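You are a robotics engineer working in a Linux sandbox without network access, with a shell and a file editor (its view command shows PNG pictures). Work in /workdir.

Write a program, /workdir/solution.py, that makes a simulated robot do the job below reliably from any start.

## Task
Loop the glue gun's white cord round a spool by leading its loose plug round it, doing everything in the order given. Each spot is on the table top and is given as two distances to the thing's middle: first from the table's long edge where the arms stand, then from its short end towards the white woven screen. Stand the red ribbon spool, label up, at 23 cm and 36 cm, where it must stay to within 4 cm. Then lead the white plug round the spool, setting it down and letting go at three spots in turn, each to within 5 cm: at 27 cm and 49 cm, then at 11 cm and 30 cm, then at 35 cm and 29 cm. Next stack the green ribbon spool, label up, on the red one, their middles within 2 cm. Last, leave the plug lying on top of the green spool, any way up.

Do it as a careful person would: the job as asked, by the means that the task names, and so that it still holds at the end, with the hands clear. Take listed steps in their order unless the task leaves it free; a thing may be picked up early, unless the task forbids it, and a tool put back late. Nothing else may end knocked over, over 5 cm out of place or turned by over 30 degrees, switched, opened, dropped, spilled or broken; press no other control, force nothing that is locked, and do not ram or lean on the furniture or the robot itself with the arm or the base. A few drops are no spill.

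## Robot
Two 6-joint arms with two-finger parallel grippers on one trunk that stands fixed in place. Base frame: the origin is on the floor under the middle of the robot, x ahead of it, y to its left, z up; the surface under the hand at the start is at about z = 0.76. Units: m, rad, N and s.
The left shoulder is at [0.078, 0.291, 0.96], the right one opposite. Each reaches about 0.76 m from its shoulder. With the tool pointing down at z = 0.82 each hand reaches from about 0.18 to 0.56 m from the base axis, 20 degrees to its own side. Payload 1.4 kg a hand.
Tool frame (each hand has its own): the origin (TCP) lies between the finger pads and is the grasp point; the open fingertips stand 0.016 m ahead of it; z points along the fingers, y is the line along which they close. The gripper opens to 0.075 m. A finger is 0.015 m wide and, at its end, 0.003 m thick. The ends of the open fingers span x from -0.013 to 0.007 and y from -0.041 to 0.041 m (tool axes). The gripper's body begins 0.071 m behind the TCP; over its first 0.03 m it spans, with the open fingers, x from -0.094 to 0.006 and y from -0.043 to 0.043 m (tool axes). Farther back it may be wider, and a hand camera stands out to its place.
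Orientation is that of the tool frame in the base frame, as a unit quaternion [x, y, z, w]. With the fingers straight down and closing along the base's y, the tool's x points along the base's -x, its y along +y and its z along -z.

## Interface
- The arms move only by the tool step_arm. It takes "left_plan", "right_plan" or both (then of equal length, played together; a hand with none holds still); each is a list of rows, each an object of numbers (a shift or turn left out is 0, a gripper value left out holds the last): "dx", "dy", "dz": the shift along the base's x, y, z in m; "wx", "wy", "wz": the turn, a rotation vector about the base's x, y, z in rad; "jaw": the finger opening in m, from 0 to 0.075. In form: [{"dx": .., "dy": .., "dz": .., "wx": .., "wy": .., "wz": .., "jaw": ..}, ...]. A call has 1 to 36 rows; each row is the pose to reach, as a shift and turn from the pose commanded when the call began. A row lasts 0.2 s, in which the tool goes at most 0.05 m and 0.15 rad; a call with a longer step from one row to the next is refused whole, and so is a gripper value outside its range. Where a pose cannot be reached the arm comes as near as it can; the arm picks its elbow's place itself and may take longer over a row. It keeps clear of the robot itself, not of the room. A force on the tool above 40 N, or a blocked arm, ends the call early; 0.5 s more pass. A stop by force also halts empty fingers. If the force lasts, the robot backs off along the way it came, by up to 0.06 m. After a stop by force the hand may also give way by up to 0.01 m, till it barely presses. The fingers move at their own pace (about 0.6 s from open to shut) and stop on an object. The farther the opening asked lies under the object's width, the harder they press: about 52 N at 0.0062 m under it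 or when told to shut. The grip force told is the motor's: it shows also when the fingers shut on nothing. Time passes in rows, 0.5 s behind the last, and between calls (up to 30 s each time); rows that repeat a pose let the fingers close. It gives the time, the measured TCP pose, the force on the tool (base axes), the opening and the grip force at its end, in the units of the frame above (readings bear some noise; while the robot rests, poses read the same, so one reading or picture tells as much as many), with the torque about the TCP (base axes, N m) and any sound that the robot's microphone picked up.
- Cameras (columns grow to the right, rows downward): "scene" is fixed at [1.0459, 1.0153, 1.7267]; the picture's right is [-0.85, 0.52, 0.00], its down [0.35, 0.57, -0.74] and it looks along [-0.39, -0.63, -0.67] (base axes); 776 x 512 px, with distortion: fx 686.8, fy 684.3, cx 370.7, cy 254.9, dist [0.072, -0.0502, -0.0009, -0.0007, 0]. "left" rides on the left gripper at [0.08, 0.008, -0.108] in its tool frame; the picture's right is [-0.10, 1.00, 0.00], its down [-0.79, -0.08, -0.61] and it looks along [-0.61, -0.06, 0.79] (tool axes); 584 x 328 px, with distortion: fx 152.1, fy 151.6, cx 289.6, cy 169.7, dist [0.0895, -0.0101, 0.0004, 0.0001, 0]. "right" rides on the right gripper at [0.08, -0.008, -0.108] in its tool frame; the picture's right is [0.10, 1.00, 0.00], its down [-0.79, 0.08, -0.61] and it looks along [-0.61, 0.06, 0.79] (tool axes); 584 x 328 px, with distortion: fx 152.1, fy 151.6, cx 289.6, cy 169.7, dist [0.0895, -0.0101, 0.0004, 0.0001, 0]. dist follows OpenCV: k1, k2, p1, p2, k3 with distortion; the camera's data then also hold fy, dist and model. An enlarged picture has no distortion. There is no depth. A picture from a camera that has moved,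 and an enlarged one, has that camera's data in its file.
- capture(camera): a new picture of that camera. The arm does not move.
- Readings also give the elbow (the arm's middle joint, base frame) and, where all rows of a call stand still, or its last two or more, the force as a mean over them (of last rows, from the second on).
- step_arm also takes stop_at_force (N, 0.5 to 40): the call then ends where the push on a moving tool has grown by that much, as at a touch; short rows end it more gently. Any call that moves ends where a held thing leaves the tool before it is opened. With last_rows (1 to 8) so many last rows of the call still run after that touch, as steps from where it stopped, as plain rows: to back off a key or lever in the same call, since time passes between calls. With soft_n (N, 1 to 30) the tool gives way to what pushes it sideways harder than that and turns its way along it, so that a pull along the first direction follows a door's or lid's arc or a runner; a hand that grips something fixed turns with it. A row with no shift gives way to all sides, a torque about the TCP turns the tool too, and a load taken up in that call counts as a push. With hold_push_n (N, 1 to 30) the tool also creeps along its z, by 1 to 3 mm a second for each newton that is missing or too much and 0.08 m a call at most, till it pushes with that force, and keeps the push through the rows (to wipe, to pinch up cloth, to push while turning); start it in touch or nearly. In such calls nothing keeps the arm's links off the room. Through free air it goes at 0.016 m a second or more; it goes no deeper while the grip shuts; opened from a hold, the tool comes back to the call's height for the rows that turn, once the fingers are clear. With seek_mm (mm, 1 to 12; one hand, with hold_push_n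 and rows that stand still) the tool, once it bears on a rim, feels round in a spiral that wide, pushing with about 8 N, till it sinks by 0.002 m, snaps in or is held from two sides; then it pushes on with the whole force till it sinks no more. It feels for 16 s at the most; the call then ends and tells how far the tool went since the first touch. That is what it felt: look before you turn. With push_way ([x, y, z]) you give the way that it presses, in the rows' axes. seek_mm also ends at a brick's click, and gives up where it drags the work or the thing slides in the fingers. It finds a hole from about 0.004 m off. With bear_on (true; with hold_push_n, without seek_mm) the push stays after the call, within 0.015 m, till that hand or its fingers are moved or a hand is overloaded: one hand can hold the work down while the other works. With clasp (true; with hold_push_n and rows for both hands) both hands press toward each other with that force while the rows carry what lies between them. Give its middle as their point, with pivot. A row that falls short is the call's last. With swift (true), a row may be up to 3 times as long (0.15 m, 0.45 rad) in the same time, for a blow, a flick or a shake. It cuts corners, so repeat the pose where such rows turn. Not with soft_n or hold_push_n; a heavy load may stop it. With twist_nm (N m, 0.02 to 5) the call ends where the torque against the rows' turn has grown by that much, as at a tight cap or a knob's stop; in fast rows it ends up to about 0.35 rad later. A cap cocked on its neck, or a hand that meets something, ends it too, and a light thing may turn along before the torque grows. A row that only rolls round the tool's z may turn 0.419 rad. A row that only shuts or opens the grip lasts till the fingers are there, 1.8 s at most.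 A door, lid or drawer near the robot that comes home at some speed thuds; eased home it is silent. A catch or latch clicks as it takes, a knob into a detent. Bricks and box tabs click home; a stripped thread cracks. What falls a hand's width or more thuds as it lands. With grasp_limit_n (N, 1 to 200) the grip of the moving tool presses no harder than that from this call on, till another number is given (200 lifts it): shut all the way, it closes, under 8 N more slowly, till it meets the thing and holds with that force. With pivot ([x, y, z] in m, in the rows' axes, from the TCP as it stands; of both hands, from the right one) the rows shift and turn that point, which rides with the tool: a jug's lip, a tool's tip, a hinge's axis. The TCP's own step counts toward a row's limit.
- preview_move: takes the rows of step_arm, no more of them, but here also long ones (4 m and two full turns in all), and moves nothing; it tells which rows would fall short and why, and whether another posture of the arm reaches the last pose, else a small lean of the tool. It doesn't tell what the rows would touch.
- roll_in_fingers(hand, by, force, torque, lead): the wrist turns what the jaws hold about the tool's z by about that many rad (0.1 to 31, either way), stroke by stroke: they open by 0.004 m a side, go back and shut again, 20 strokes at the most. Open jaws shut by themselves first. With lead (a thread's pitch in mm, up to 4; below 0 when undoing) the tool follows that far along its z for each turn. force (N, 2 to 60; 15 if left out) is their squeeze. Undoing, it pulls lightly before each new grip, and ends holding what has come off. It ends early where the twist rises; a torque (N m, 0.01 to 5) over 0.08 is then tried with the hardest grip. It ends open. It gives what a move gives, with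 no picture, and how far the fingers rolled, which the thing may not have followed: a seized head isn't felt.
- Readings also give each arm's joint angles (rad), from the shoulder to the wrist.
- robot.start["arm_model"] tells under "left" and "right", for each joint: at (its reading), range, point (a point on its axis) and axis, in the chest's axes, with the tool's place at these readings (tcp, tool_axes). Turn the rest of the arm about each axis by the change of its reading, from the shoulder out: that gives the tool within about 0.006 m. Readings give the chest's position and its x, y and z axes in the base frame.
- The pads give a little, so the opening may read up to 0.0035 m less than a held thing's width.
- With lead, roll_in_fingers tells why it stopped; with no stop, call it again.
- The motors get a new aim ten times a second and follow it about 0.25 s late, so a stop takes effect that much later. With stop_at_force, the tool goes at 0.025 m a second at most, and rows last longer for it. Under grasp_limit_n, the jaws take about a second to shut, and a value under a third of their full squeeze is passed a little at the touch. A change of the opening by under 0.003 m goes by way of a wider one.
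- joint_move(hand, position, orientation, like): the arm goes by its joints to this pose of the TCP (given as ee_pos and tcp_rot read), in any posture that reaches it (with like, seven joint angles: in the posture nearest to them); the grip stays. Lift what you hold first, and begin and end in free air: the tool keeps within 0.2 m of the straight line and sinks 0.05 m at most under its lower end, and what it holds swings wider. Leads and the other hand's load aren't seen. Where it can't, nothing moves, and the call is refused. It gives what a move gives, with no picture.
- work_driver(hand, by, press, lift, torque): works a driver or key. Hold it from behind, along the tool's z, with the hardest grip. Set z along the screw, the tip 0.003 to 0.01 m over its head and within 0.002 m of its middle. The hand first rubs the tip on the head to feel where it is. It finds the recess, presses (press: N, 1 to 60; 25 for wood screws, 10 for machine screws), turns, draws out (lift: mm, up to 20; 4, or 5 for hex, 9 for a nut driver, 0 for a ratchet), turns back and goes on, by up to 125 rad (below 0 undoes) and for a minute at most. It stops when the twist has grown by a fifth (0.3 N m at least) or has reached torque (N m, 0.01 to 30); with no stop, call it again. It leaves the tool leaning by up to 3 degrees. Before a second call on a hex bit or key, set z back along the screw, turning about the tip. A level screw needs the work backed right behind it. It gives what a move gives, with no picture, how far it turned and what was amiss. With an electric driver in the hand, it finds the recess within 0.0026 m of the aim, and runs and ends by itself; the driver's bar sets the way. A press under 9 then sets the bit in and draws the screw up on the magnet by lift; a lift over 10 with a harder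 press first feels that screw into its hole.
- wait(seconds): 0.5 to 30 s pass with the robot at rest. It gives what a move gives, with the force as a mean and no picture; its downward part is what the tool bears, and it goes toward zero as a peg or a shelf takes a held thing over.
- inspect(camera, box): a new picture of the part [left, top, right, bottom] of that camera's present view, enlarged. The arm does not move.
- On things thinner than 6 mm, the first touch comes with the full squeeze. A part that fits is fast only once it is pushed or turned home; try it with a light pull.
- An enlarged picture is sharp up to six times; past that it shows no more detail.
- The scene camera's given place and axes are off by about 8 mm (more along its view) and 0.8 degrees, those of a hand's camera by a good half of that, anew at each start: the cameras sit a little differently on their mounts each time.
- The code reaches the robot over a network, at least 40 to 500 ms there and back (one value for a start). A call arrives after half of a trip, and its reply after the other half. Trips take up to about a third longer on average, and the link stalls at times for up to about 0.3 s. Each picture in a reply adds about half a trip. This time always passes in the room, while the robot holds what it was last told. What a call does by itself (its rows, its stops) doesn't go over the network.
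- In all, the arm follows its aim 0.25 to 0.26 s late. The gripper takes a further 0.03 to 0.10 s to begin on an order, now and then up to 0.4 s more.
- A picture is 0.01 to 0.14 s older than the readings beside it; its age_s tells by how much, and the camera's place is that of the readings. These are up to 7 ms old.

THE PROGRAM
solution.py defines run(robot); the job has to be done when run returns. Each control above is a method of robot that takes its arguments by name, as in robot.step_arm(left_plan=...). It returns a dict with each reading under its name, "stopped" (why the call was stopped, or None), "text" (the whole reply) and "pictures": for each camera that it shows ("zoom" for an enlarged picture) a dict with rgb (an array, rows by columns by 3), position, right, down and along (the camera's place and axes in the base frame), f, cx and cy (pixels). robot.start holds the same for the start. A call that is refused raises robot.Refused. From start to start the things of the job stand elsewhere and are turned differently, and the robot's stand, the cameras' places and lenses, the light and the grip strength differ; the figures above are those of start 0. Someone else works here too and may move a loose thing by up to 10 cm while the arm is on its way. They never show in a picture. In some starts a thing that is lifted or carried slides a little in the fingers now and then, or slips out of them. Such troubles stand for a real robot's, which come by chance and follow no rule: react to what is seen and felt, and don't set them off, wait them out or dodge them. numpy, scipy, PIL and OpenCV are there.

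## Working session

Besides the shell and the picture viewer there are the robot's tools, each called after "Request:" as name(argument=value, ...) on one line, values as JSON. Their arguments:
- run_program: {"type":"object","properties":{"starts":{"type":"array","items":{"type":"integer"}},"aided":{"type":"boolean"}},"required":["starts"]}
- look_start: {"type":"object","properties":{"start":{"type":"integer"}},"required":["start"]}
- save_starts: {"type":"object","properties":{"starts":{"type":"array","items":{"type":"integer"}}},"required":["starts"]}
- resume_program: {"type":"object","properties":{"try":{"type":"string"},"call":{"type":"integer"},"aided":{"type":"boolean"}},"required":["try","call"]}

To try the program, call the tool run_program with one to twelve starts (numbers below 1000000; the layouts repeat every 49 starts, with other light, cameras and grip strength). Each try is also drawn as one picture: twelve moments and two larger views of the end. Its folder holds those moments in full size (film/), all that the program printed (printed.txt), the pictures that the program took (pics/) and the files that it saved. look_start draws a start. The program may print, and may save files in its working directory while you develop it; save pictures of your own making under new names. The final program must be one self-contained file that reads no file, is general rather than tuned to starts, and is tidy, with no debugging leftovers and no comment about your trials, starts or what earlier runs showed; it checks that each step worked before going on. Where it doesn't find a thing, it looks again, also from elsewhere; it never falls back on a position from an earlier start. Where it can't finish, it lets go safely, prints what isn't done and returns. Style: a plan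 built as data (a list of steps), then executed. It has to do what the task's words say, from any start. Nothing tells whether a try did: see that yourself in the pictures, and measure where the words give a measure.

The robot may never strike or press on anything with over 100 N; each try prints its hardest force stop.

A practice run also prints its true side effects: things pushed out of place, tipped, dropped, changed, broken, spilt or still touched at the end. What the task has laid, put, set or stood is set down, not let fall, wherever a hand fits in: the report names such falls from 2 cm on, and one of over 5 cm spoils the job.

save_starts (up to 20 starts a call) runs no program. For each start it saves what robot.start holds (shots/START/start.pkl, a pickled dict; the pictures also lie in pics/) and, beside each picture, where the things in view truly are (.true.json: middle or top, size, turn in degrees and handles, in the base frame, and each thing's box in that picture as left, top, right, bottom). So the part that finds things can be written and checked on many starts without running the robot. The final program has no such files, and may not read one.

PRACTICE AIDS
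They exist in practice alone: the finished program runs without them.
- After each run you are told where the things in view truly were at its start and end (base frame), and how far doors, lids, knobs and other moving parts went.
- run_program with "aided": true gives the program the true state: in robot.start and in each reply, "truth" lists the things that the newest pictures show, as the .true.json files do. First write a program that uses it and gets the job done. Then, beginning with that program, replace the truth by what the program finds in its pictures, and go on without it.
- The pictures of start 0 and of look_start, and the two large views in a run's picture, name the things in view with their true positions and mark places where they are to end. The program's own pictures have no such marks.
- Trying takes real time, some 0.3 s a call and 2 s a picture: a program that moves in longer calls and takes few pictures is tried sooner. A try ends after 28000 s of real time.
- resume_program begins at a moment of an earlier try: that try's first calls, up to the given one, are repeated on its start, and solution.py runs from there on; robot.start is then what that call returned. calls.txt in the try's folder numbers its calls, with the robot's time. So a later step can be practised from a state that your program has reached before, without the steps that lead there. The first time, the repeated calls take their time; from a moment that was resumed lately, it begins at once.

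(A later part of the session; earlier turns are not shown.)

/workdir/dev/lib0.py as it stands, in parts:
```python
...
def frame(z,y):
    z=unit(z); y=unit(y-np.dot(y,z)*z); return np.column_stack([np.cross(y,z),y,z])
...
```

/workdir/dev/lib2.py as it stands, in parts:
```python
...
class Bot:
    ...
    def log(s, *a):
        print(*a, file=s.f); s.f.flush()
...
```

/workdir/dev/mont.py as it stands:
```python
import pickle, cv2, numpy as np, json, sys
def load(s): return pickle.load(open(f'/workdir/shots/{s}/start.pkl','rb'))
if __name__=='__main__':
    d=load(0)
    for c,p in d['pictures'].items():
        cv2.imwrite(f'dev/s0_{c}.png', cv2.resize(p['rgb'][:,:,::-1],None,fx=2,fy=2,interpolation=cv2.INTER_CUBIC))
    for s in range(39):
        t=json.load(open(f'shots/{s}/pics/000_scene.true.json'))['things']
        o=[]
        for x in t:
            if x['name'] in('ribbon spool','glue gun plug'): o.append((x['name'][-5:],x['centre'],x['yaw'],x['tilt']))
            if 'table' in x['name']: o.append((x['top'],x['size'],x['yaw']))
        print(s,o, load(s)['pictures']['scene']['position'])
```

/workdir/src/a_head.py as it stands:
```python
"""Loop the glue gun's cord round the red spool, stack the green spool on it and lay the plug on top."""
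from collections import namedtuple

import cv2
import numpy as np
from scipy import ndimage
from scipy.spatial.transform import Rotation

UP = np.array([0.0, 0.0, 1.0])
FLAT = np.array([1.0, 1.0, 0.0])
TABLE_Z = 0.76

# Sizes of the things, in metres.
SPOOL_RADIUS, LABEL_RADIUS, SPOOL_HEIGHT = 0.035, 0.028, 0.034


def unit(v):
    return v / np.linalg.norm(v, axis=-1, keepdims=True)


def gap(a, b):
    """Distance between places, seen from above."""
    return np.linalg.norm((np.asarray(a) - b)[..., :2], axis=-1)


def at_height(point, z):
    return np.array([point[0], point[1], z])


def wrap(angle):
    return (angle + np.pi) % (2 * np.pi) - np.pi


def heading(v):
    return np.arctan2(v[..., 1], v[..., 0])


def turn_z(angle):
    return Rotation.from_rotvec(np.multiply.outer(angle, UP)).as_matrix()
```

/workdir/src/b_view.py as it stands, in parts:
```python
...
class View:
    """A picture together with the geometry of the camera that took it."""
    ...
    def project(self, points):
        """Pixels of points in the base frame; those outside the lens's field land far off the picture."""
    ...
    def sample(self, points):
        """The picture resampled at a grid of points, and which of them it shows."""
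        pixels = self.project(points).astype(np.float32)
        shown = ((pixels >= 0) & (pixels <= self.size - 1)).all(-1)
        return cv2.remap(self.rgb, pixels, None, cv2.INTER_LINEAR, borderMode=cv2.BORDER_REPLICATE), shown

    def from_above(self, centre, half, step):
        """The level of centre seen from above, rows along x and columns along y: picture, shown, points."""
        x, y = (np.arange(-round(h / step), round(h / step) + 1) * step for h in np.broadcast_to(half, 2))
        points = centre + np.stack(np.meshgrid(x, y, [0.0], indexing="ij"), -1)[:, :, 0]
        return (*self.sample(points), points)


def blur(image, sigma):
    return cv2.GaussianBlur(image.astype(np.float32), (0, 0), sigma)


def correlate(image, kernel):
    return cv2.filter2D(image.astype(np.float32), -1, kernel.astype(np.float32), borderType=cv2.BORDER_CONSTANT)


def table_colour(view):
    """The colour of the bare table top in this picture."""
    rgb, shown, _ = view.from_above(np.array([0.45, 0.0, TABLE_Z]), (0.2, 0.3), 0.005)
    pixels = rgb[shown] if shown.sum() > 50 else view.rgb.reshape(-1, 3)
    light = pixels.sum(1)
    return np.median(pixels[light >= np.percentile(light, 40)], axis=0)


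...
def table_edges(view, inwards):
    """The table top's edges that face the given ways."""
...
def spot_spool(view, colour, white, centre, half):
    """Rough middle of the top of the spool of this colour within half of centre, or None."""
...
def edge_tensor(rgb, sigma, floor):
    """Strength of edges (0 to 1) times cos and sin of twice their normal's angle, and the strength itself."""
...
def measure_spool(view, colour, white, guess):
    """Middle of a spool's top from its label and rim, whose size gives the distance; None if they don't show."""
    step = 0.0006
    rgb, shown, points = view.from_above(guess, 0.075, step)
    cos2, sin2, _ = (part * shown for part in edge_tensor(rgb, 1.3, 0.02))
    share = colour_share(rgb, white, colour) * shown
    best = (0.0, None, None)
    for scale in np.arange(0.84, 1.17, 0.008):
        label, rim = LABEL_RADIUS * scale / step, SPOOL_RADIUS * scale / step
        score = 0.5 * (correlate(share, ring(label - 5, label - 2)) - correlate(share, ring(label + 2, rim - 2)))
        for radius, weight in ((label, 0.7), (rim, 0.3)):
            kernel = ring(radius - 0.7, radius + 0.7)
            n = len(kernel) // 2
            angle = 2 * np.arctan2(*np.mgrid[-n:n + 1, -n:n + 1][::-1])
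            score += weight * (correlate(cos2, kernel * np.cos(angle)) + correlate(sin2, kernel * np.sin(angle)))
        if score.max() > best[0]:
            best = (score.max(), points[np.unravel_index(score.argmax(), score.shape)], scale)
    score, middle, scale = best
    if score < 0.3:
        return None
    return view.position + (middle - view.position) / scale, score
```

```bash
cd /workdir; cat > dev/t.py <<'E'
from mont import *
for f in ('a_head','b_view'): exec(open(f'/workdir/src/{f}.py').read())
D=pickle.load(open('/workdir/runs/007_start0/data.pkl','rb'))
o=[]
for i in (20,1):
    d=D[i]; v=View(d['pic']); P,R=d['pose']; im=cv2.resize(d['pic']['rgb'][:,:,::-1],None,fx=1.6,fy=1.6,interpolation=cv2.INTER_CUBIC)
    im=(255*(im/255.)**0.6).astype(np.uint8)
    w=d['opening']/2
    for s in(-1,1):
        for a,b in (((0.007,w,0.016),(0.007,w,-0.05)),((0.007,w,0.016),(-0.013,w,0.016)),((0.007,w,0.016),(0.007,w+0.003,0.016)),((-0.013,w,0.016),(-0.013,w,-0.05))):
            q=[tuple(((v.project(P+R@(np.array(x)*[1,s,1]))+0.5)*1.6).astype(int)) for x in(a,b)]
            cv2.line(im,*q,(0,255,255),1)
    o.append(im)
cv2.imwrite('/workdir/dev/a.png',np.hstack(o))
# mean finger outline in tool terms from all start pictures
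for h in('left','right'):
    ims=[load(s)['pictures'][h]['rgb'].astype(float) for s in range(49)]
    print(h,[ (load(s)['pictures'][h]['cx'],load(s)['pictures'][h]['cy']) for s in range(3)])
    for s in range(3):
        d=load(s); p=d['pictures'][h]; R=Rotation.from_quat(d[h+'_tcp_rot']).as_matrix()
        print(np.round(R.T@(p['position']-d[h+'_ee_pos']),4), np.round(R.T@p['along'],3))
E
cd dev; python3 t.py
```

```text
left [(289.6, 169.7), (289.6, 169.7), (289.6, 169.7)]
[ 0.0798  0.0079 -0.1073] [-0.609 -0.062  0.791]
[ 0.08    0.0078 -0.1073] [-0.609 -0.061  0.791]
[ 0.0798  0.0078 -0.1074] [-0.61 -0.06  0.79]
right [(289.6, 169.7), (289.6, 169.7), (289.6, 169.7)]
[ 0.0802 -0.0078 -0.1082] [-0.61   0.058  0.791]
[ 0.0797 -0.0083 -0.1081] [-0.608  0.06   0.792]
[ 0.08   -0.0083 -0.1079] [-0.611  0.061  0.789]
```

View /workdir/dev/a.png

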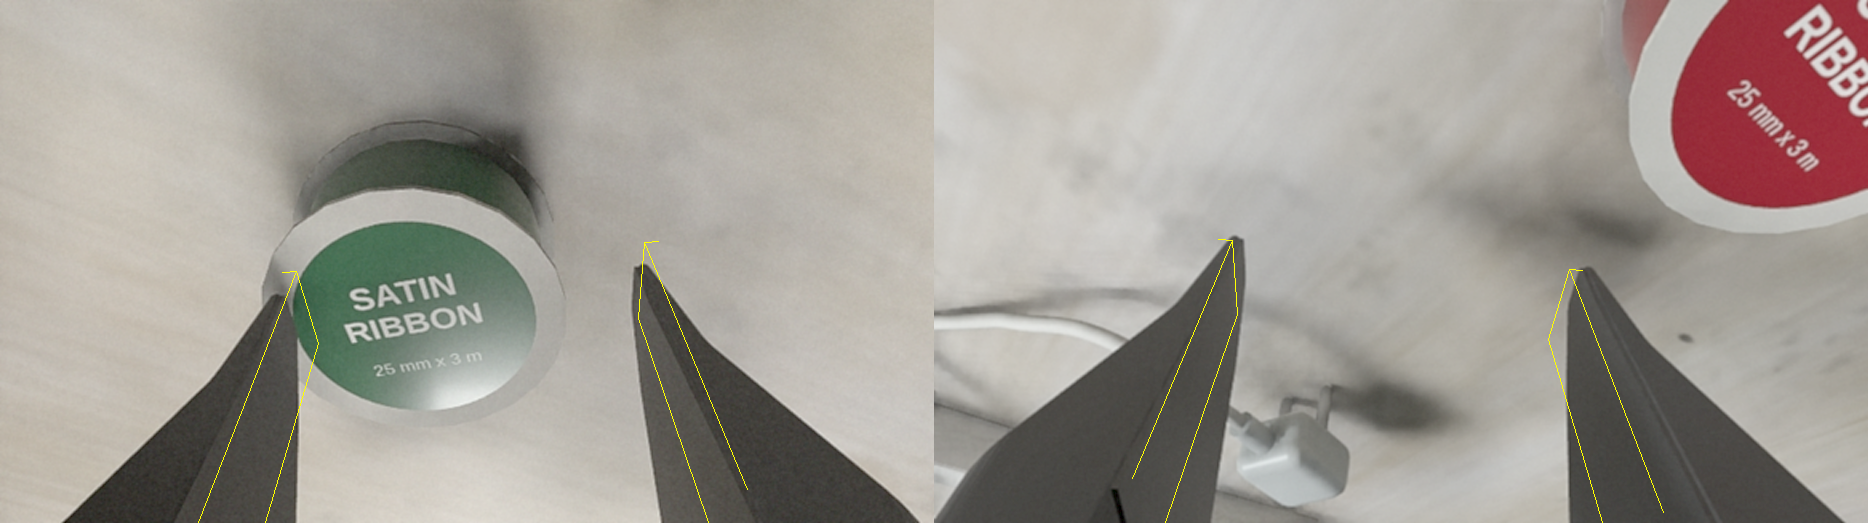

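```bash
cd /workdir; python3 - <<'E'
s=open('src/b_view.py').read()
s=s.replace('''    step = 0.0006
    rgb, shown, points = view.from_above(guess, 0.075, step)
    cos2, sin2, _ = (part * shown for part in edge_tensor(rgb, 1.3, 0.02))''','''    step = 0.0007
    rgb, shown, points = view.from_above(guess, 0.075, step)
    cos2, sin2, _ = (part * shown for part in edge_tensor(rgb, 1.2, 0.02))''')
s=s.replace("np.arange(0.84, 1.17, 0.008)","np.arange(0.82, 1.2, 0.01)")
s+='''def camera_shift(view, pos, rot, opening):
    """How far a hand camera truly sits from its stated place (tool axes), judged by the fingertips; or None."""
    step, n = 0.00025, 28
    middle = pos + rot @ FINGERTIP
    sight = unit(middle - view.position)
    across = unit(rot[:, 1] - sight * (sight @ rot[:, 1]))
    back = np.cross(across, sight) * -np.sign(np.cross(across, sight) @ rot[:, 0])
    rows, cols = np.mgrid[-n:n + 1, -n:n + 1] * step
    tips, strengths = [], []
    for side in (-1, 1):
        nominal = middle + side * rot[:, 1] * (opening / 2 + 0.001)
        a, b = np.mgrid[-90:91, -90:91] * step
        points = nominal + a[..., None] * back + side * b[..., None] * across
        light = np.log(blur(view.sample(points)[0].mean(2), 1.0) + 10)
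        inside = (rows > 0) & (cols > -0.0009 - 0.1 * rows) & (cols < 0.0011 + 0.62 * rows)
        outside = ndimage.binary_dilation(inside, iterations=7) & ~inside
        score = correlate(light, outside / outside.sum() - inside / inside.sum())[n:-n, n:-n]
        best = np.unravel_index(score.argmax(), score.shape)
        tips.append(points[n:-n, n:-n][best])
        strengths.append(score[best])
    apart = tips[1] - tips[0]
    scale = (opening + 0.002) / np.linalg.norm(apart)
    if min(strengths) < 0.5 or abs(scale - 1) > 0.1 or abs(unit(apart) @ back) > 0.04:
        return None
    return rot.T @ (middle - view.position - scale * (np.mean(tips, 0) - view.position))


'''
open('src/b_view.py','w').write(s)
s=open('src/a_head.py').read()
s=s.replace("SPOOL_HEIGHT = 0.035, 0.028, 0.034\n","SPOOL_HEIGHT = 0.035, 0.028, 0.034\n\n# The hand, in its tool frame.\nOPEN = 0.075\nFINGERTIP = np.array([0.007, 0.0, 0.016])\n")
open('src/a_head.py','w').write(s)
E
cat > dev/t.py <<'E'
from mont import *
for f in ('a_head','b_view'): exec(open(f'/workdir/src/{f}.py').read())
np.set_printoptions(precision=1,suppress=True,linewidth=200)
D=pickle.load(open('/workdir/runs/007_start0/data.pkl','rb'))
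for i,d in enumerate(D):
    if d['pose'] is None or d['opening']<0.05: continue
    r=camera_shift(View(d['pic']),*d['pose'],d['opening']); print(i,d['cam'],d['opening'],None if r is None else r*1000,end='; ')
print()
for h in('left','right'):
    A=[]
    for s in range(49):
        d=load(s); r=camera_shift(View(d['pictures'][h]),np.array(d[h+'_ee_pos']),Rotation.from_quat(d[h+'_tcp_rot']).as_matrix(),0.075)
        if r is not None: A.append(r*1000)
        if s==0: print(r*1000)
    print(h,len(A),np.mean(A,0),np.std(A,0),np.abs(A).max(0))
E
cd dev; python3 t.py
```

```text
0 right 0.075 [-2.  -2.1 -0.5]; 1 right 0.075 None; 5 right 0.0599 [-1.8 -2.2 -0.9]; 6 right 0.0599 [-1.8 -2.8 -0.2]; 8 right 0.0604 None; 10 right 0.0602 [-2.3 -0.3 -0.7]; 11 right 0.0602 [-1.5 -1.9  0.6]; 13 right 0.06 None; 15 left 0.06 [1.7 1.9 4.4]; 16 left 0.06 [2.1 2.2 4.7]; 18 left 0.0604 [2.  2.3 3.9]; 19 left 0.075 [1.6 2.2 3.8]; 20 left 0.075 None; 21 left 0.0585 [1.6 1.9 4.5]; 24 left 0.06 [1.3 2.4 4.2]; 25 left 0.06 [1.5 1.3 3. ]; 27 left 0.0604 None; 
[1.3 2.9 4.7]
left 47 [-1.5  0.4  2.3] [3.9 2.7 4.3] [11.2  6.8 10. ]
[-2.4 -1.6  0.9]
right 43 [-1.4  0.1  3.6] [4.6 3.2 4.5] [10.7  9.  12. ]
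```

```bash
cd /workdir; cat > src/d_arm.py <<'E'
# ---------------------------------------------------------------- moving

def tool_rotation(bearing, pitch, yaw, roll):
    """Tool orientation from the arm's bearing and its wrist angles; all zero is fingers down, camera behind."""
    bearing, pitch, yaw, roll = np.broadcast_arrays(bearing, pitch, yaw, roll)
    lean = Rotation.from_euler("ZYX", np.stack([bearing, -pitch, yaw], -1).reshape(-1, 3)).as_matrix()
    return (lean @ np.diag([-1.0, 1.0, -1.0]) @ turn_z(roll.ravel() * 1.0)).reshape(roll.shape + (3, 3))


def hand_outline(opening):
    """Points on the outside of the fingers, the gripper's body and the camera, in the tool frame."""
    fingers = [(x, side * (opening / 2 + thick), z) for side in (-1, 1)
               for z, thick, xs in ((0.016, 0.003, (-0.013, 0.007)), (-0.01, 0.007, (-0.025, 0.007)),
                                    (-0.04, 0.016, (-0.05, 0.007)), (-0.065, 0.026, (-0.09, -0.04, 0.007)))
               for x in xs]
    camera = [np.array([0.08, 0.0, -0.108]) + d for d in np.r_[np.eye(3), -np.eye(3)] * [0.017, 0.025, 0.017]]
    return np.array(fingers + camera + [(0.04, 0.0, -0.11), (0.006, 0.0, -0.071), (-0.094, 0.0, -0.071)])


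class Reach:
    """Closed-form kinematics of one arm, from the robot's own description of it."""

    def __init__(self, model, chest):
        joints = [0, 1, 3, 4, 5, 6]
        points, axes = np.array(model["point"])[joints] + chest, np.array(model["axis"])[joints]
        tcp, rot = np.array(model["tcp"]) + chest, np.array(model["tool_axes"]).T
        wrist = points[5] + axes[5] * ((points[4] - points[5]) @ axes[5])
        self.base = at_height(points[0], points[1, 2])
        self.stand_off = gap(points[1], self.base)
        self.links = np.linalg.norm(np.diff([*points[1:4], wrist], axis=0), axis=1)
        self.wrist = rot.T @ (wrist - tcp)
        ranges = np.array(model["range"])[joints[1:]]
        self.limits = ranges + (self.joints(tcp, rot)[0] - np.array(model["at"])[joints[1:]])[:, None]
        self.limits[3:] = np.diff(ranges[3:]) / 2 * [-1, 1]

    def wrist_angles(self, pos, rot):
        """Bearing, pitch, yaw and roll, as tool_rotation takes them."""
        z, x = rot[..., 2], rot[..., 0]
        out = unit((pos + rot @ self.wrist - self.base) * FLAT)
        pitch = np.arctan2((z * out).sum(-1), -z[..., 2])
        yaw = np.arcsin(np.clip((z * np.cross(UP, out)).sum(-1), -1, 1))
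        back = -out * np.cos(pitch)[..., None] - UP * np.sin(pitch)[..., None]
        roll = np.arctan2((np.cross(back, x) * z).sum(-1), (back * x).sum(-1))
        return np.stack([heading(out), pitch, yaw, roll], -1)

    def joints(self, pos, rot):
        """Shoulder, elbow and the three wrist joints for tool poses, and the span from shoulder to wrist."""
        _, pitch, yaw, roll = np.moveaxis(self.wrist_angles(pos, rot), -1, 0)
        upper, fore, link = self.links
        wrist = pos + rot @ self.wrist
        out = gap(wrist, self.base) - self.stand_off - link * np.sin(pitch)
        rise = wrist[..., 2] - self.base[2] + link * np.cos(pitch)
        span = np.hypot(out, rise)
        bend = np.arccos(np.clip((span ** 2 - upper ** 2 - fore ** 2) / (2 * upper * fore), -1, 1))
        shoulder = np.arctan2(out, rise) - np.arctan2(fore * np.sin(bend), upper + fore * np.cos(bend))
        return np.stack([shoulder, bend, np.pi - pitch - shoulder - bend, yaw, roll], -1), span

    def spare(self, pos, rot):
        """Reach left over at these tool poses; negative where a pose is out of reach or near a joint's end."""
        q, span = self.joints(pos, rot)
        free = ((q > self.limits[:, 0] + 0.08) & (q < self.limits[:, 1] - 0.08)).all(-1)
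        free &= (abs(q[..., 3]) < 0.9) & (span > 0.15)
        return np.where(free, self.links[:2].sum() - span, -1.0)

    def within_reach(self, pos, rot):
        """The pose's place, drawn towards the shoulder as far as the arm's length demands."""
        for _ in range(4):
            excess = self.joints(pos, rot)[1] - self.links[:2].sum() + 0.008
            pos = pos - max(excess, 0.0) * unit((pos + rot @ self.wrist - self.base) * FLAT)
        return pos

    def facing(self, pos, pitch=0.0, roll=0.0):
        """The orientation that leans the fingers outwards by pitch at this place."""
        rot = tool_rotation(heading(pos - self.base), pitch, 0.0, roll)
        return tool_rotation(heading(pos + rot @ self.wrist - self.base), pitch, 0.0, roll)


class Hand:
    """One arm with its gripper and camera."""

    def __init__(self, link, name):
        start = link.robot.start
        self.link, self.name = link, name
        self.reach = Reach(start["arm_model"][name], np.array(start["chest position"]))
        self.aim = self.pose()
        self.lens = View(start["pictures"][name])
        pos, rot = self.aim
        self.mount = rot.T @ (self.lens.position - pos), self.lens.axes @ rot
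        self.shifts = []

    def pose(self):
        reading = self.link.reading
        return np.array(reading[f"{self.name}_ee_pos"]), Rotation.from_quat(reading[f"{self.name}_tcp_rot"]).as_matrix()

    def opening(self):
        return self.link.reading[f"{self.name}_opening"]

    def send(self, rows, **options):
        self.link.reading = self.link.robot.step_arm(**{f"{self.name}_plan": rows}, **options)
        return not self.link.reading["stopped"]

    def follow(self, poses, step=0.03, jaw=None):
        """Move through the poses, turning by the wrist's own angles; False if the move was stopped or fell short."""
        way, (pos0, rot0) = [], self.aim
        for pos1, rot1 in poses:
            a0, a1 = self.reach.wrist_angles(pos0, rot0), self.reach.wrist_angles(pos1, rot1)
            fine = Rotation.from_matrix(tool_rotation(*np.linspace(a0, a1, 21).T))
            turn = 20 * (fine[1:] * fine[:-1].inv()).magnitude().max()
            count = int(np.ceil(max(np.linalg.norm(pos1 - pos0) / step, turn / 0.11, 1)))
            for part in np.linspace(0, 1, count + 1)[1:]:
                pos, rot = pos0 + part * (pos1 - pos0), tool_rotation(*(a0 + part * (a1 - a0)))
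                way.append((pos if step < 0.03 else self.reach.within_reach(pos, rot), rot))
            pos0, rot0 = pos1, rot1
        way.append(way[-1])
        while way:
            batch, way = way[:24], way[24:]
            rows = []
            for pos, rot in batch:
                values = np.r_[pos - self.aim[0], Rotation.from_matrix(rot @ self.aim[1].T).as_rotvec()]
                rows.append(dict(zip(("dx", "dy", "dz", "wx", "wy", "wz"), values.tolist())))
                if jaw is not None:
                    rows[-1]["jaw"] = jaw
            done = self.send(rows)
            self.aim = batch[-1]
            shift, turn = self.error(*self.aim)
            if not done or np.linalg.norm(shift) > 0.04 or turn.magnitude() > 0.2:
                self.aim = self.pose()
                return False
        return True

    def error(self, pos, rot):
        now_pos, now_rot = self.pose()
        return pos - now_pos, Rotation.from_matrix(rot @ now_rot.T)

    def shift(self, by, step=0.01):
        return self.follow([(self.aim[0] + by, self.aim[1])], step)

    def settle(self, pos, rot, tolerance=(0.003, 0.003, 0.003), tries=4):
        """Correct the aim until the readings agree with the pose, within a tolerance along each tool axis."""
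        for attempt in range(tries + 1):
            shift, turn = self.error(pos, rot)
            off = abs(shift @ rot) > tolerance
            if not off.any() and turn.magnitude() < 0.04:
                return True
            aim = self.aim[0] + 0.8 * rot @ (shift @ rot * np.where(off, 1.0, 0.5))
            if attempt == tries or np.linalg.norm(aim - pos) > 0.025:
                return False
            self.follow([(aim, turn.as_matrix() @ self.aim[1])], 0.01)

    def travel(self, pos, rot, jaw=None):
        """Go to a pose by way of the free air over the things on the table."""
        here, here_rot = self.aim
        poses = [(pos, rot)]
        if gap(here, pos) > 0.04 or self.error(pos, rot)[1].magnitude() > 0.3:
            for index, (p, r) in enumerate(((here, here_rot), (pos, rot))):
                lowest = (p + hand_outline(OPEN) @ r.T)[:, 2].min()
                over = p + UP * max(TRAVEL_Z - min(lowest, p[2] - 0.02), 0.0)
                poses.insert(index, (self.reach.within_reach(over, r), r))
        return self.follow(poses[:-1], jaw=jaw) & self.follow(poses[-1:], 0.02) if poses[1:] else self.follow(poses, 0.02, jaw)

    def set_jaw(self, opening, force=None):
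        self.send([{"jaw": opening}] * 2, **({"grasp_limit_n": force} if force else {}))

    def look(self, point=None, radius=None):
        """A picture from the hand camera; enlarged round a point if one is given."""
        pos, rot = self.pose()
        if point is None:
            picture = self.link.robot.capture(camera=self.name)["pictures"][self.name]
        else:
            self.lens.position, self.lens.axes = pos + rot @ self.mount[0], self.mount[1] @ rot.T
            picture = self.link.enlarge(self.name, self.lens, point, radius)
            if self.opening() > 0.05:
                shift = camera_shift(View(picture), pos, rot, self.opening())
                if shift is not None:
                    self.shifts.append(shift)
        return View(picture, rot @ np.median(self.shifts, axis=0) if self.shifts else 0.0)


class Link:
    """The robot and its latest readings."""

    def __init__(self, robot):
        self.robot, self.reading = robot, robot.start

    def enlarge(self, camera, lens, point, radius):
        """An enlarged picture of a ball round the point."""
        sight = unit(point - lens.position)
        side = unit(np.cross(sight, lens.axes[1]))
        pixels = lens.project(point + radius * np.array([side, -side, np.cross(sight, side), np.cross(side, sight)]))
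        middle, half = pixels.mean(0), np.ptp(pixels, axis=0) / 2
        half = lens.size / 2 * np.clip((2 * half / lens.size).max(), 1 / 6, 0.9)
        middle = np.clip(middle, half, lens.size - half)
        box = np.r_[np.ceil(middle - half), np.floor(middle + half)].astype(int).tolist()
        return self.robot.inspect(camera=camera, box=box)["pictures"]["zoom"]


E
cat >> src/a_head.py <<'E'
E
python3 - <<'E'
s=open('/workdir/src/a_head.py').read()
s=s.replace("TABLE_Z = 0.76\n","TABLE_Z = 0.76\nTRAVEL_Z = 0.875  # the hand's lowest point stays above this between places\nPLINTH_X = 0.15  # the robot's own plinth ends here\n")
open('/workdir/src/a_head.py','w').write(s)
E
cat > src/e_job.py <<'E'
# ---------------------------------------------------------------- the job

class Unfinished(Exception):
    """A step could not be done."""


Plug = namedtuple("Plug", "centre rot")
PLUG_HEIGHT = 0.029


def clearance(pos, rot, opening, obstacles):
    """Least distance from the hand at these poses to the table, the plinth and upright cylinders."""
    points = pos[..., None, :] + hand_outline(opening) @ np.swapaxes(rot, -1, -2)
    least = np.minimum(points[..., 2] - TABLE_Z, np.maximum(points[..., 0] - PLINTH_X, points[..., 2] - 0.92))
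    for top, radius in obstacles:
        least = np.minimum(least, np.maximum(gap(points, top) - radius, points[..., 2] - top[2]) - 0.008)
    return least.min(-1)


class Job:
    def __init__(self, robot):
        self.link = Link(robot)
        self.hands = [Hand(self.link, name) for name in ("left", "right")]
        self.scene = View(robot.start["pictures"]["scene"])
        self.corner = self.table_axes = None
        self.spools = {}
        self.plug = None

    def spot(self, from_edge, from_end):
        return self.corner + np.array([from_edge, from_end]) @ self.table_axes

    def park(self, hand):
        place = at_height(hand.reach.base * [1, 1.25, 1] + [0.2, 0, 0], 0.98)
        if np.linalg.norm(hand.aim[0] - place) > 0.02:
            hand.travel(place, hand.reach.facing(place), OPEN)

    def take_turn(self, hand):
        for other in self.hands:
            if other is not hand:
                self.park(other)

    def obstacles(self, but=None):
        found = [(top, SPOOL_RADIUS) for colour, top in self.spools.items() if colour != but]
        if self.plug and but != "plug":
            found.append((self.plug.centre + 0.015 * UP, 0.025))
        return found

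    # ---- the table

    def measure_table(self):
        hand = self.hands[0]
        self.take_turn(hand)
        inwards = np.array([[1.0, 0.0, 0.0], [0.0, -1.0, 0.0]])
        for place in ([0.36, 0.25, 0.98], [0.3, 0.36, 1.0], [0.42, 0.15, 0.96]):
            place = np.array(place)
            hand.travel(place, tool_rotation(0, 0, 0, 0), OPEN)
            hand.look(place, 0.05)
            edges = table_edges(hand.look(), inwards)
            if all(edges):
                break
        else:
            raise Unfinished("the table's edges were not found")
        self.fit_corner(edges)
        for index, place in enumerate((self.spot(0.1, 0.36), self.spot(0.27, 0.03))):
            place = at_height(place + [0.06, 0, 0] * np.array(1 - index), 0.86)
            hand.travel(place, tool_rotation(0, 0, 0, 0))
            hand.look(place, 0.05)
            view = hand.look()
            edge = table_edges(view, inwards[index:index + 1])[0]
            if edge and abs((edge[0] - edges[index][0]) @ edge[1]) < 0.1:
                near = view.position - edge[1] * ((view.position - edge[0]) @ edge[1])
                edges[index] = (at_height(near, TABLE_Z), edge[1], edge[2])
        self.fit_corner(edges)

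    def fit_corner(self, edges):
        (on_edge, inward, _), (on_end, from_end, _) = edges
        inward = unit(inward + np.cross(UP, from_end))
        self.table_axes = np.array([inward, np.cross(inward, UP)])
        self.corner = on_edge + self.table_axes[1] * ((on_end - on_edge) @ self.table_axes[1])
        note("corner", self.corner, np.degrees(heading(inward)))

    # ---- spools

    def search_views(self):
        """Pictures of the whole work place: the fixed camera's first, then the hands' from several places."""
        yield View(self.link.robot.capture(camera="scene")["pictures"]["scene"])
        for hand, spot in ((1, (0.2, 0.6)), (0, (0.22, 0.3)), (1, (0.3, 0.48)), (0, (0.28, 0.45))):
            hand, place = self.hands[hand], at_height(self.spot(*spot), 0.95)
            self.take_turn(hand)
            rot = hand.reach.facing(place, 0.15)
            hand.travel(hand.reach.within_reach(place, rot), rot, OPEN)
            yield hand.look()

    def search_spool(self, colour):
        for view in self.search_views():
            middle = at_height(self.spot(0.27, 0.45), TABLE_Z + SPOOL_HEIGHT)
            top = spot_spool(view, colour, table_colour(view), middle, (0.3, 0.42))
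            if top is not None:
                self.spools[colour] = top
                return
        raise Unfinished(f"the {colour} spool was not found")

    def see_spool(self, hand, colour, wide=False):
        """Measure a spool with the hand camera where it stands now; the middle of its top, or None."""
        guess = self.spools[colour]
        view = hand.look() if wide else hand.look(guess, 0.06)
        white = table_colour(view)
        rough = spot_spool(view, colour, white, guess, 0.16)
        if rough is None:
            return None if wide else self.see_spool(hand, colour, True)
        if wide or gap(rough, guess) > 0.03:
            view, guess = hand.look(rough, 0.07), rough
        found = measure_spool(view, colour, white, guess)
        note("spool", colour, found)
        if found is None:
            self.spools[colour] = rough
            return None
        self.spools[colour] = found[0]
        return found[0]

    def plan_spool(self, colour, goal):
        """The hand and its orientations for taking the spool and for standing its top at goal, or None."""
        best = (np.inf, None)
        lean, toward = np.meshgrid(np.arange(0, 0.9, 0.04), np.arange(-1.2, 1.21, 0.15), indexing="ij")
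        for hand in self.hands:
            ends = []
            for top in (self.spools[colour], goal):
                rot = tool_rotation(heading(top - hand.reach.base) + toward, lean, 0.0, 0.0)
                pos = top - SPOOL_GRIP * UP + np.zeros_like(rot[..., 0])
                spare = np.minimum(hand.reach.spare(pos, rot), hand.reach.spare(pos + 0.06 * UP, rot) + 0.006)
                others = [o for o in self.obstacles(colour) if gap(o[0], top) > 0.02]
                cost = 0.4 * abs(toward) + 20 * np.maximum(0.03 - spare, 0)
                cost += 100 * np.maximum(0.002 - clearance(pos, rot, OPEN, others), 0)
                cost = np.where(spare > 0.012, cost, np.inf)
                ends.append((cost.min(1), rot[np.arange(len(rot)), cost.argmin(1)]))
            total = ends[0][0] + ends[1][0] + lean[:, 0]
            if total.min() < best[0]:
                best = (total.min(), (hand, ends[0][1][total.argmin()], ends[1][1][total.argmin()]))
        return best[1]

    def grip_spool(self, hand, colour, rot):
        """Centre the open fingers over the spool, lower them round it and shut them."""
        planned = self.spools[colour]
        hand.travel(planned + 0.05 * UP, rot, OPEN)
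        top = self.see_spool(hand, colour)
        if top is None or gap(top, planned) > 0.05:
            return False
        for _ in range(5):
            hover = top + 0.028 * UP
            hand.follow([(hover, rot)], 0.015) if _ == 0 else None
            hand.settle(hover, rot, (0.004, 0.0008, 0.005))
            top = self.see_spool(hand, colour)
            if top is None or gap(top, planned) > 0.05:
                return False
            off = (top - hand.pose()[0]) * FLAT @ rot
            note("  off", off)
            if abs(off[1]) < 0.0013 and abs(off[0]) < 0.005:
                break
        grip = top - SPOOL_GRIP * UP
        hand.shift((grip - hand.pose()[0]) * UP, 0.008)
        for _ in range(3):
            short = (grip - hand.pose()[0])[2]
            if short > -0.003 or hand.aim[0][2] < grip[2] - 0.018:
                break
            hand.shift(short * UP)
        note("  at", hand.pose()[0] - grip)
        if hand.pose()[0][2] < grip[2] + 0.008:
            hand.set_jaw(0.0, SPOOL_FORCE)
            note("  opening", hand.opening())
            if hand.opening() > 2 * SPOOL_RADIUS - 0.006:
                return True
            hand.set_jaw(OPEN)
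        hand.follow([(top + 0.05 * UP, rot)], 0.015)
        return False

    def set_down(self, hand, level):
        """Lower the hand towards a level until what it holds bears on something."""
        hand.shift(UP * min(level + 0.006 - hand.pose()[0][2], 0.0), 0.008)
        for _ in range(8):
            before = hand.pose()[0][2]
            hand.shift(-0.004 * UP)
            now = hand.pose()[0][2]
            note("  down", now - level, before - now, hand.aim[0][2] - now)
            if now < level - 0.012 or (before - now < 0.0015 and hand.aim[0][2] < now - 0.008):
                break

    def move_spool(self, colour, goal, onto=None):
        """Carry a spool low over the table and stand it with its top at goal."""
        plan = self.plan_spool(colour, goal)
        if plan is None:
            raise Unfinished(f"the {colour} spool is out of reach")
        hand, take, put = plan
        note("PLAN", colour, hand.name, np.degrees(np.arccos(-take[2, 2])))
        self.take_turn(hand)
        if not self.grip_spool(hand, colour, take):
            return None
        pos, rot = hand.pose()
        held = rot.T @ (self.spools[colour] - pos)
        lift = max(pos[2] + 0.03, goal[2] + 0.02)
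        end = goal - put @ held
        if onto:
            aside = end - 0.09 * unit(put[:, 0] * FLAT) * -1
        hand.follow([(at_height(pos, lift), take), (at_height(end, lift), put)], 0.02)
        self.spools[colour] = hand.pose()[0] + hand.pose()[1] @ held
        hand.look(self.spools[colour], 0.06)
        hand.settle(at_height(end, lift), put, (0.003, 0.003, 0.01))
        self.set_down(hand, end[2])
        hand.set_jaw(OPEN)
        self.spools[colour] = hand.pose()[0] + hand.pose()[1] @ held
        hand.shift(0.075 * UP, 0.012)
        return self.see_spool(hand, colour)

    # ---- the plug

    def plan_plug(self, way, turn):
        """The best hand, grasp and turn for carrying the plug through the places of way."""
        plug, best = self.plug, (np.inf, None)
        grid = np.meshgrid(np.arange(-0.2, 1.2, 0.05), np.arange(-0.8, 0.81, 0.1), np.arange(-2.0, 2.01, 0.1))
        turns = turn + np.arange(-2.4, 2.41, 0.2)
        parts = np.linspace(0, 1, len(way))
        obstacles = self.obstacles("plug")
        for hand in self.hands:
            rot = tool_rotation(heading(plug.centre - hand.reach.base), *(g.ravel() for g in grid))
            skew = np.arccos(np.minimum(abs(rot[:, :, 1] @ plug.rot[:, 0]), 1))
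            cost = skew + 2 * np.maximum(skew - 0.3, 0) + 0.4 * np.arccos(-rot[:, 2, 2])
            pos = plug.centre - rot @ PLUG_GRIP
            spare = hand.reach.spare(pos, rot)
            cost += 30 * np.maximum(0.02 - spare, 0)
            fit = (spare > 0.004) & (clearance(pos, rot, PLUG_OPEN, obstacles) > 0.006)
            fit &= hand.reach.spare(pos + self.back_off(rot), rot) > 0.002
            chosen = np.flatnonzero(fit)[np.argsort(cost[fit])[:250]]
            rots = turn_z(np.outer(turns, parts))[None] @ rot[chosen, None, None]
            poses = way - rots @ PLUG_GRIP
            spare = hand.reach.spare(poses, rots)
            fit = (spare > 0.004).all(-1) & (clearance(poses, rots, 0.035, obstacles) > 0.006).all(-1)
            fit &= (abs(np.diff(hand.reach.wrist_angles(poses, rots)[..., 3])) < 1.5).all(-1)
            last, last_rot = poses[:, :, -1], rots[:, :, -1]
            fit &= hand.reach.spare(last + self.back_off(last_rot), last_rot) > 0.002
            total = np.where(fit, cost[chosen, None] + 0.3 * (turns - turn) ** 2 + 30 * np.maximum(0.02 - spare[..., -1], 0), np.inf)
            if total.size and total.min() < best[0]:
                i, j = np.unravel_index(total.argmin(), total.shape)
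                best = (total.min(), (hand, rot[chosen[i]], turns[j]))
                note("  plan", hand.name, total.min(), np.degrees([skew[chosen[i]], np.arccos(-rot[chosen[i], 2, 2]), turns[j], turn]))
        return best[1]

    @staticmethod
    def back_off(rot):
        return 0.02 * UP - 0.035 * rot[..., 2]

    def round_spool(self, start, end):
        """Places on a clockwise arc round the red spool."""
        centre = self.spools["red"]
        first = heading(start - centre)
        sweep = -((first - heading(end - centre) + 1.0) % (2 * np.pi) - 1.0)
        parts = np.linspace(0, 1, 9)
        radii = gap(start, centre) + parts * (gap(end, centre) - gap(start, centre))
        return centre * FLAT + radii[:, None] * turn_z(first + sweep * parts)[:, :, 0]

    def move_plug(self, goal, trail):
        self.see_plug(None)
        start = self.plug.centre
        height = start[2] - TABLE_Z
        if goal[2] > TABLE_Z + 0.01:
            way = self.round_spool(start, goal + 0.075 * turn_z(trail + 0.8)[:, 0])[::2]
            way = np.r_[way + UP * np.linspace(start[2] + 0.012, goal[2] + height + 0.02, len(way))[:, None], [goal + UP * (height + 0.02)]]
        else:
            way = self.round_spool(start, goal) + UP * (start[2] + 0.015)
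        turn = wrap(trail - heading(self.plug.rot[:, 1]))
        plan = self.plan_plug(way, turn)
        if plan is None:
            raise Unfinished("the plug is out of reach")
        hand, rot, turn = plan
        self.take_turn(hand)
        grip = start - rot @ PLUG_GRIP
        hand.travel(grip + 1.6 * self.back_off(rot), rot, PLUG_OPEN)
        self.see_plug(hand)
        if gap(self.plug.centre, start) > 0.03:
            return False
        grip = self.plug.centre - rot @ PLUG_GRIP
        hand.follow([(grip + 0.8 * self.back_off(rot), rot)], 0.015)
        hand.settle(grip + 0.8 * self.back_off(rot), rot, (0.004, 0.004, 0.005))
        self.see_plug(hand)
        hand.shift(grip - hand.pose()[0])
        hand.settle(grip, rot, (0.004, 0.005, 0.003), 2)
        hand.set_jaw(0.0, PLUG_FORCE)
        note("  opening", hand.opening(), hand.pose()[0] - grip)
        self.see_plug(hand)
        if hand.opening() < 0.02:
            hand.set_jaw(PLUG_OPEN)
            hand.shift(self.back_off(rot))
            return False
        rots = turn_z(turn * np.linspace(0, 1, len(way))) @ rot
        ok = hand.follow(list(zip(way - rots @ PLUG_GRIP, rots)), 0.015)
        end = way[-1] - rots[-1] @ PLUG_GRIP
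        hand.settle(end, rots[-1], (0.005, 0.005, 0.01), 2)
        self.see_plug(hand)
        self.set_down(hand, end[2] - way[-1][2] + goal[2] + height)
        note("  carried", ok, hand.opening())
        self.see_plug(hand)
        hand.set_jaw(PLUG_OPEN)
        hand.shift(1.6 * self.back_off(rots[-1]))
        self.see_plug(hand)
        return gap(self.plug.centre, goal) < 0.04


SPOOL_GRIP, SPOOL_FORCE = 0.011, 20
PLUG_GRIP, PLUG_OPEN, PLUG_FORCE = np.array([-0.003, 0.0, 0.005]), 0.062, 30
E
cat > dev/rec.py <<'E'

# ---- development recorder
import pickle as _pickle, traceback as _tb
_LOG=open('log.txt','w'); _DATA=[]; _TRUTH={}
np.set_printoptions(precision=4,suppress=True,linewidth=200)
def note(*a):
    print(*[round(x,4) if isinstance(x,float) else x for x in a],file=_LOG); _LOG.flush()
class _Rec:
    def __init__(s,r): s._r=r; s.start=r.start; s.Refused=r.Refused; s.last=r.start; s.tag=''; s.n=0
    def __getattr__(s,name):
        f=getattr(s._r,name)
        def call(**kw):
            r=f(**kw); s.n+=1
            if 'time_s' in r: s.last=r
            if r.get('stopped'): note('   STOP',name,r['stopped'])
            extra=[l for l in r['text'].split('\n') if 'sound' in l or 'short' in l or 'heard' in l]
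            if extra: note('   TEXT',extra)
            for t in r.get('truth') or []:
                if t['name']=='glue gun plug': _TRUTH['plug']=t
            for k,p in r.get('pictures',{}).items():
                cam=kw.get('camera',k); q=dict(p); q['rgb']=None
                q['jpg']=cv2.imencode('.png',p['rgb'])[1]
                _DATA.append(dict(n=s.n,cam=cam,zoom=k=='zoom',tag=_tb.extract_stack()[-4].name+'/'+_tb.extract_stack()[-3].name,pic=q,t=s.last['time_s'],
                    truth=[t for t in r.get('truth') or [] if t['name'] in('glue gun plug','ribbon spool','craft table far end')],
                    pose=None if cam=='scene' else (np.array(s.last[cam+'_ee_pos']),Rotation.from_quat(s.last[cam+'_tcp_rot']).as_matrix()),
                    opening=None if cam=='scene' else s.last[cam+'_opening']))
            return r
        return call
E
cat > dev/exp3.py <<'E'
def see_plug(self,hand):
    if hand is None:
        self.link.robot.capture(camera='scene')
        if 'plug' in _TRUTH: self.link.enlarge('scene',self.scene,np.array(_TRUTH['plug']['centre']),0.12)
    else:
        hand.look(self.plug.centre if gap(self.plug.centre,hand.pose()[0])<0.07 else hand.pose()[0],0.06)
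    t=_TRUTH['plug']; C=np.array(t['centre']); C[2]+=0.008*np.cos(np.radians(t['tilt']))
    self.plug=Plug(C,turn_z(np.radians(t['yaw'])))
    note('   PLUG',t['centre'],t['yaw'],t['tilt'],'' if hand is None else C-hand.pose()[0], [x['centre'] for x in _DATA[-1]['truth'] if x['name']=='ribbon spool'],'call',self.link.robot.n)
Job.see_plug=see_plug
def run(robot):
    robot=_Rec(robot)
    try:
        j=Job(robot); j.measure_table(); j.search_spool('red'); j.search_spool('green'); j.see_plug(None)
        for i in range(4):
            if j.move_spool('red',j.spot(0.23,0.36)+SPOOL_HEIGHT*UP) is not None: break
        for sp,tr in (((0.27,0.49),0),((0.11,0.30),-70),((0.35,0.29),-180)):
            note('SPOT',j.spot(*sp))
            for i in range(3):
                if j.move_plug(j.spot(*sp),np.radians(tr)): break
            j.link.enlarge('scene',j.scene,j.spot(0.3,0.36),0.22)
        j.see_spool(j.hands[0],'red',True)
        for i in range(4):
            if j.move_spool('green',at_height(j.spools['red'],TABLE_Z+2*SPOOL_HEIGHT),'red') is not None: break
        for i in range(2):
            if j.move_plug(at_height(j.spools['green'],TABLE_Z+2*SPOOL_HEIGHT),np.radians(90)): break
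        for h in j.hands: j.park(h)
        j.see_plug(None); j.link.enlarge('scene',j.scene,j.spot(0.3,0.36),0.22)
        note('shifts',[np.median(h.shifts,0) for h in j.hands],[np.std(h.shifts,0) for h in j.hands])
    finally:
        _pickle.dump(_DATA,open('data.pkl','wb'))
E
cat src/a_head.py src/b_view.py src/d_arm.py src/e_job.py dev/rec.py dev/exp3.py > solution.py; python3 -c "exec(open('solution.py').read())"; rm -f log.txt
cat > dev/sheet.py <<'E'
import sys,pickle,cv2,numpy as np
def data(run):
    D=pickle.load(open(run+'/data.pkl','rb'))
    for d in D:
        if d['pic'].get('jpg') is not None: d['pic']['rgb']=cv2.imdecode(d['pic'].pop('jpg'),1)
    return D
def sheet(ims,out='/workdir/dev/a.png',w=300,cols=6,labels=None,aspect=0.6):
    o=[]
    for i,im in enumerate(ims):
        if im.ndim==2: im=np.dstack([im]*3)
        im=np.clip(im,0,255).astype(np.uint8)
        h=int(w*aspect); s=min(w/im.shape[1],h/im.shape[0])
        im=cv2.resize(np.ascontiguousarray(im[:,:,::-1]),(int(im.shape[1]*s),int(im.shape[0]*s)),interpolation=cv2.INTER_AREA)
        im=np.pad(im,((0,h-im.shape[0]),(0,w-im.shape[1]),(0,0)))
        cv2.putText(im,str(labels[i] if labels else i),(3,14),0,0.45,(255,0,255),1); o.append(im)
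    while len(o)%cols: o.append(o[0]*0)
    cv2.imwrite(out,np.vstack([np.hstack(o[i:i+cols]) for i in range(0,len(o),cols)]))
if __name__=='__main__':
    D=data(sys.argv[1])
    idx=[i for i,d in enumerate(D) if len(sys.argv)<3 or eval(sys.argv[2])]
    w=int(sys.argv[3]) if len(sys.argv)>3 else 300
    sheet([D[i]['pic']['rgb'] for i in idx],w=w,cols=1800//w,labels=[f"{i} c{D[i]['n']} {D[i]['cam']} {D[i]['tag']}" for i in idx])
E
```

```text
(no output)
```

Request:
run_program(starts=[0], aided=true)

```text
start 0: the program crashed; ended at 48 s after 35 calls; force stops 0; side effects: none; picture: runs/009_start0/film.png
truly, at the start (base frame, m): ribbon spool middle [0.499, -0.042, 0.777], turned 89.0 degrees; craft table far end top [0.55, 0.23, 0.76], turned 0.0 degrees; glue gun plug middle [0.61, -0.019, 0.78], turned 156.0 degrees; craft table top [0.66, -0.5, 0.76], turned 0.0 degrees; ribbon spool middle [0.334, -0.108, 0.777], turned 39.0 degrees; small wooden block middle [0.33, -0.33, 0.765], turned 0.0 degrees; craft adhesive tube middle [0.52, -0.23, 0.771], turned 90.0 degrees; small wooden block middle [0.25, -0.33, 0.765], turned 0.0 degrees; small wooden block middle [0.41, -0.33, 0.765], turned 0.0 degrees; adhesive tube cap middle [0.582, -0.23, 0.779], turned 90.0 degrees; wooden plaque middle [0.55, -0.33, 0.767], turned 0.0 degrees; small wooden block middle [0.45, -0.41, 0.765], turned 0.0 degrees; candle holder middle [0.318, -0.506, 0.822], turned 0.0 degrees; round glass plate middle [0.32, -0.51, 0.762], turned 0.0 degrees; wooden slat middle [0.723, -0.13, 0.773], turned 90.0 degrees
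truly, at the end (base frame, m): ribbon spool middle [0.499, -0.042, 0.777], turned 89.0 degrees; craft table far end top [0.55, 0.23, 0.76], turned 0.0 degrees; glue gun plug middle [0.61, -0.019, 0.78], turned 156.0 degrees; craft table top [0.66, -0.5, 0.76], turned 0.0 degrees; ribbon spool middle [0.334, -0.108, 0.777], turned 39.0 degrees; candle holder middle [0.318, -0.506, 0.822], turned 0.0 degrees; small wooden block middle [0.25, -0.33, 0.765], turned 0.0 degrees; small wooden block middle [0.33, -0.33, 0.765], turned 0.0 degrees; small wooden block middle [0.41, -0.33, 0.765], turned 0.0 degrees; round glass plate middle [0.32, -0.51, 0.762], turned 0.0 degrees; small wooden block middle [0.45, -0.41, 0.765], turned 0.0 degrees; loaded glue stick middle [0.833, 0.12, 0.918], slid to 0.0 (shut 0.0, open 0.134); hot glue gun middle [0.821, 0.081, 0.792], turned 74.0 degrees; glue gun trigger middle [0.823, 0.086, 0.812], turned to -0.0 degrees (shut 0.0, open 20.0); craft adhesive tube middle [0.52, -0.23, 0.771], turned 90.0 degrees; wooden plaque middle [0.55, -0.33, 0.767], turned 0.0 degrees
truly, parts that move: loaded glue stick slides from 0 (shut) to 134 (open) mm: 0 at the start, 0 to 0 on the way, 0 at the end; glue gun trigger turns from 0 (shut) to 20 (open) degrees: -0 at the start, -0 to -0 on the way, -0 at the end; glue gun stand turns from 0 (shut) to 120 (open) degrees: -0 at the start, -0 to -0 on the way, -0 at the end
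Traceback (most recent call last):
  File "solution.py", line 781, in run
    j=Job(robot); j.measure_table(); j.search_spool('red'); j.search_spool('green'); j.see_plug(None)
                                     ~~~~~~~~~~~~~~^^^^^^^
  File "solution.py", line 533, in search_spool
    raise Unfinished(f"the {colour} spool was not found")
<run_path>.Unfinished: the red spool was not found
```

```bash
cd /workdir; cat runs/009_start0/log.txt; python3 dev/sheet.py runs/009_start0 "True" 450
```

```text
corner [0.8821 0.4606 0.76  ] 0.0831
   TEXT ['left hand out of reach, approached as far as the arm can: row 1 (row 1: joint 4 at its end (1 is at the shoulder); short by 0.016 m and 0.0 rad)']
   TEXT ['left hand out of reach, approached as far as the arm can: row 7 (row 7: joint 4 at its end (1 is at the shoulder); short by 0.009 m and 0.017 rad)']
   TEXT ['left hand out of reach, approached as far as the arm can: row 1 (row 1: joint 4 at its end (1 is at the shoulder); short by 0.018 m and 0.0 rad)']
corner [0.9046 0.4481 0.76  ] -1.3515
```

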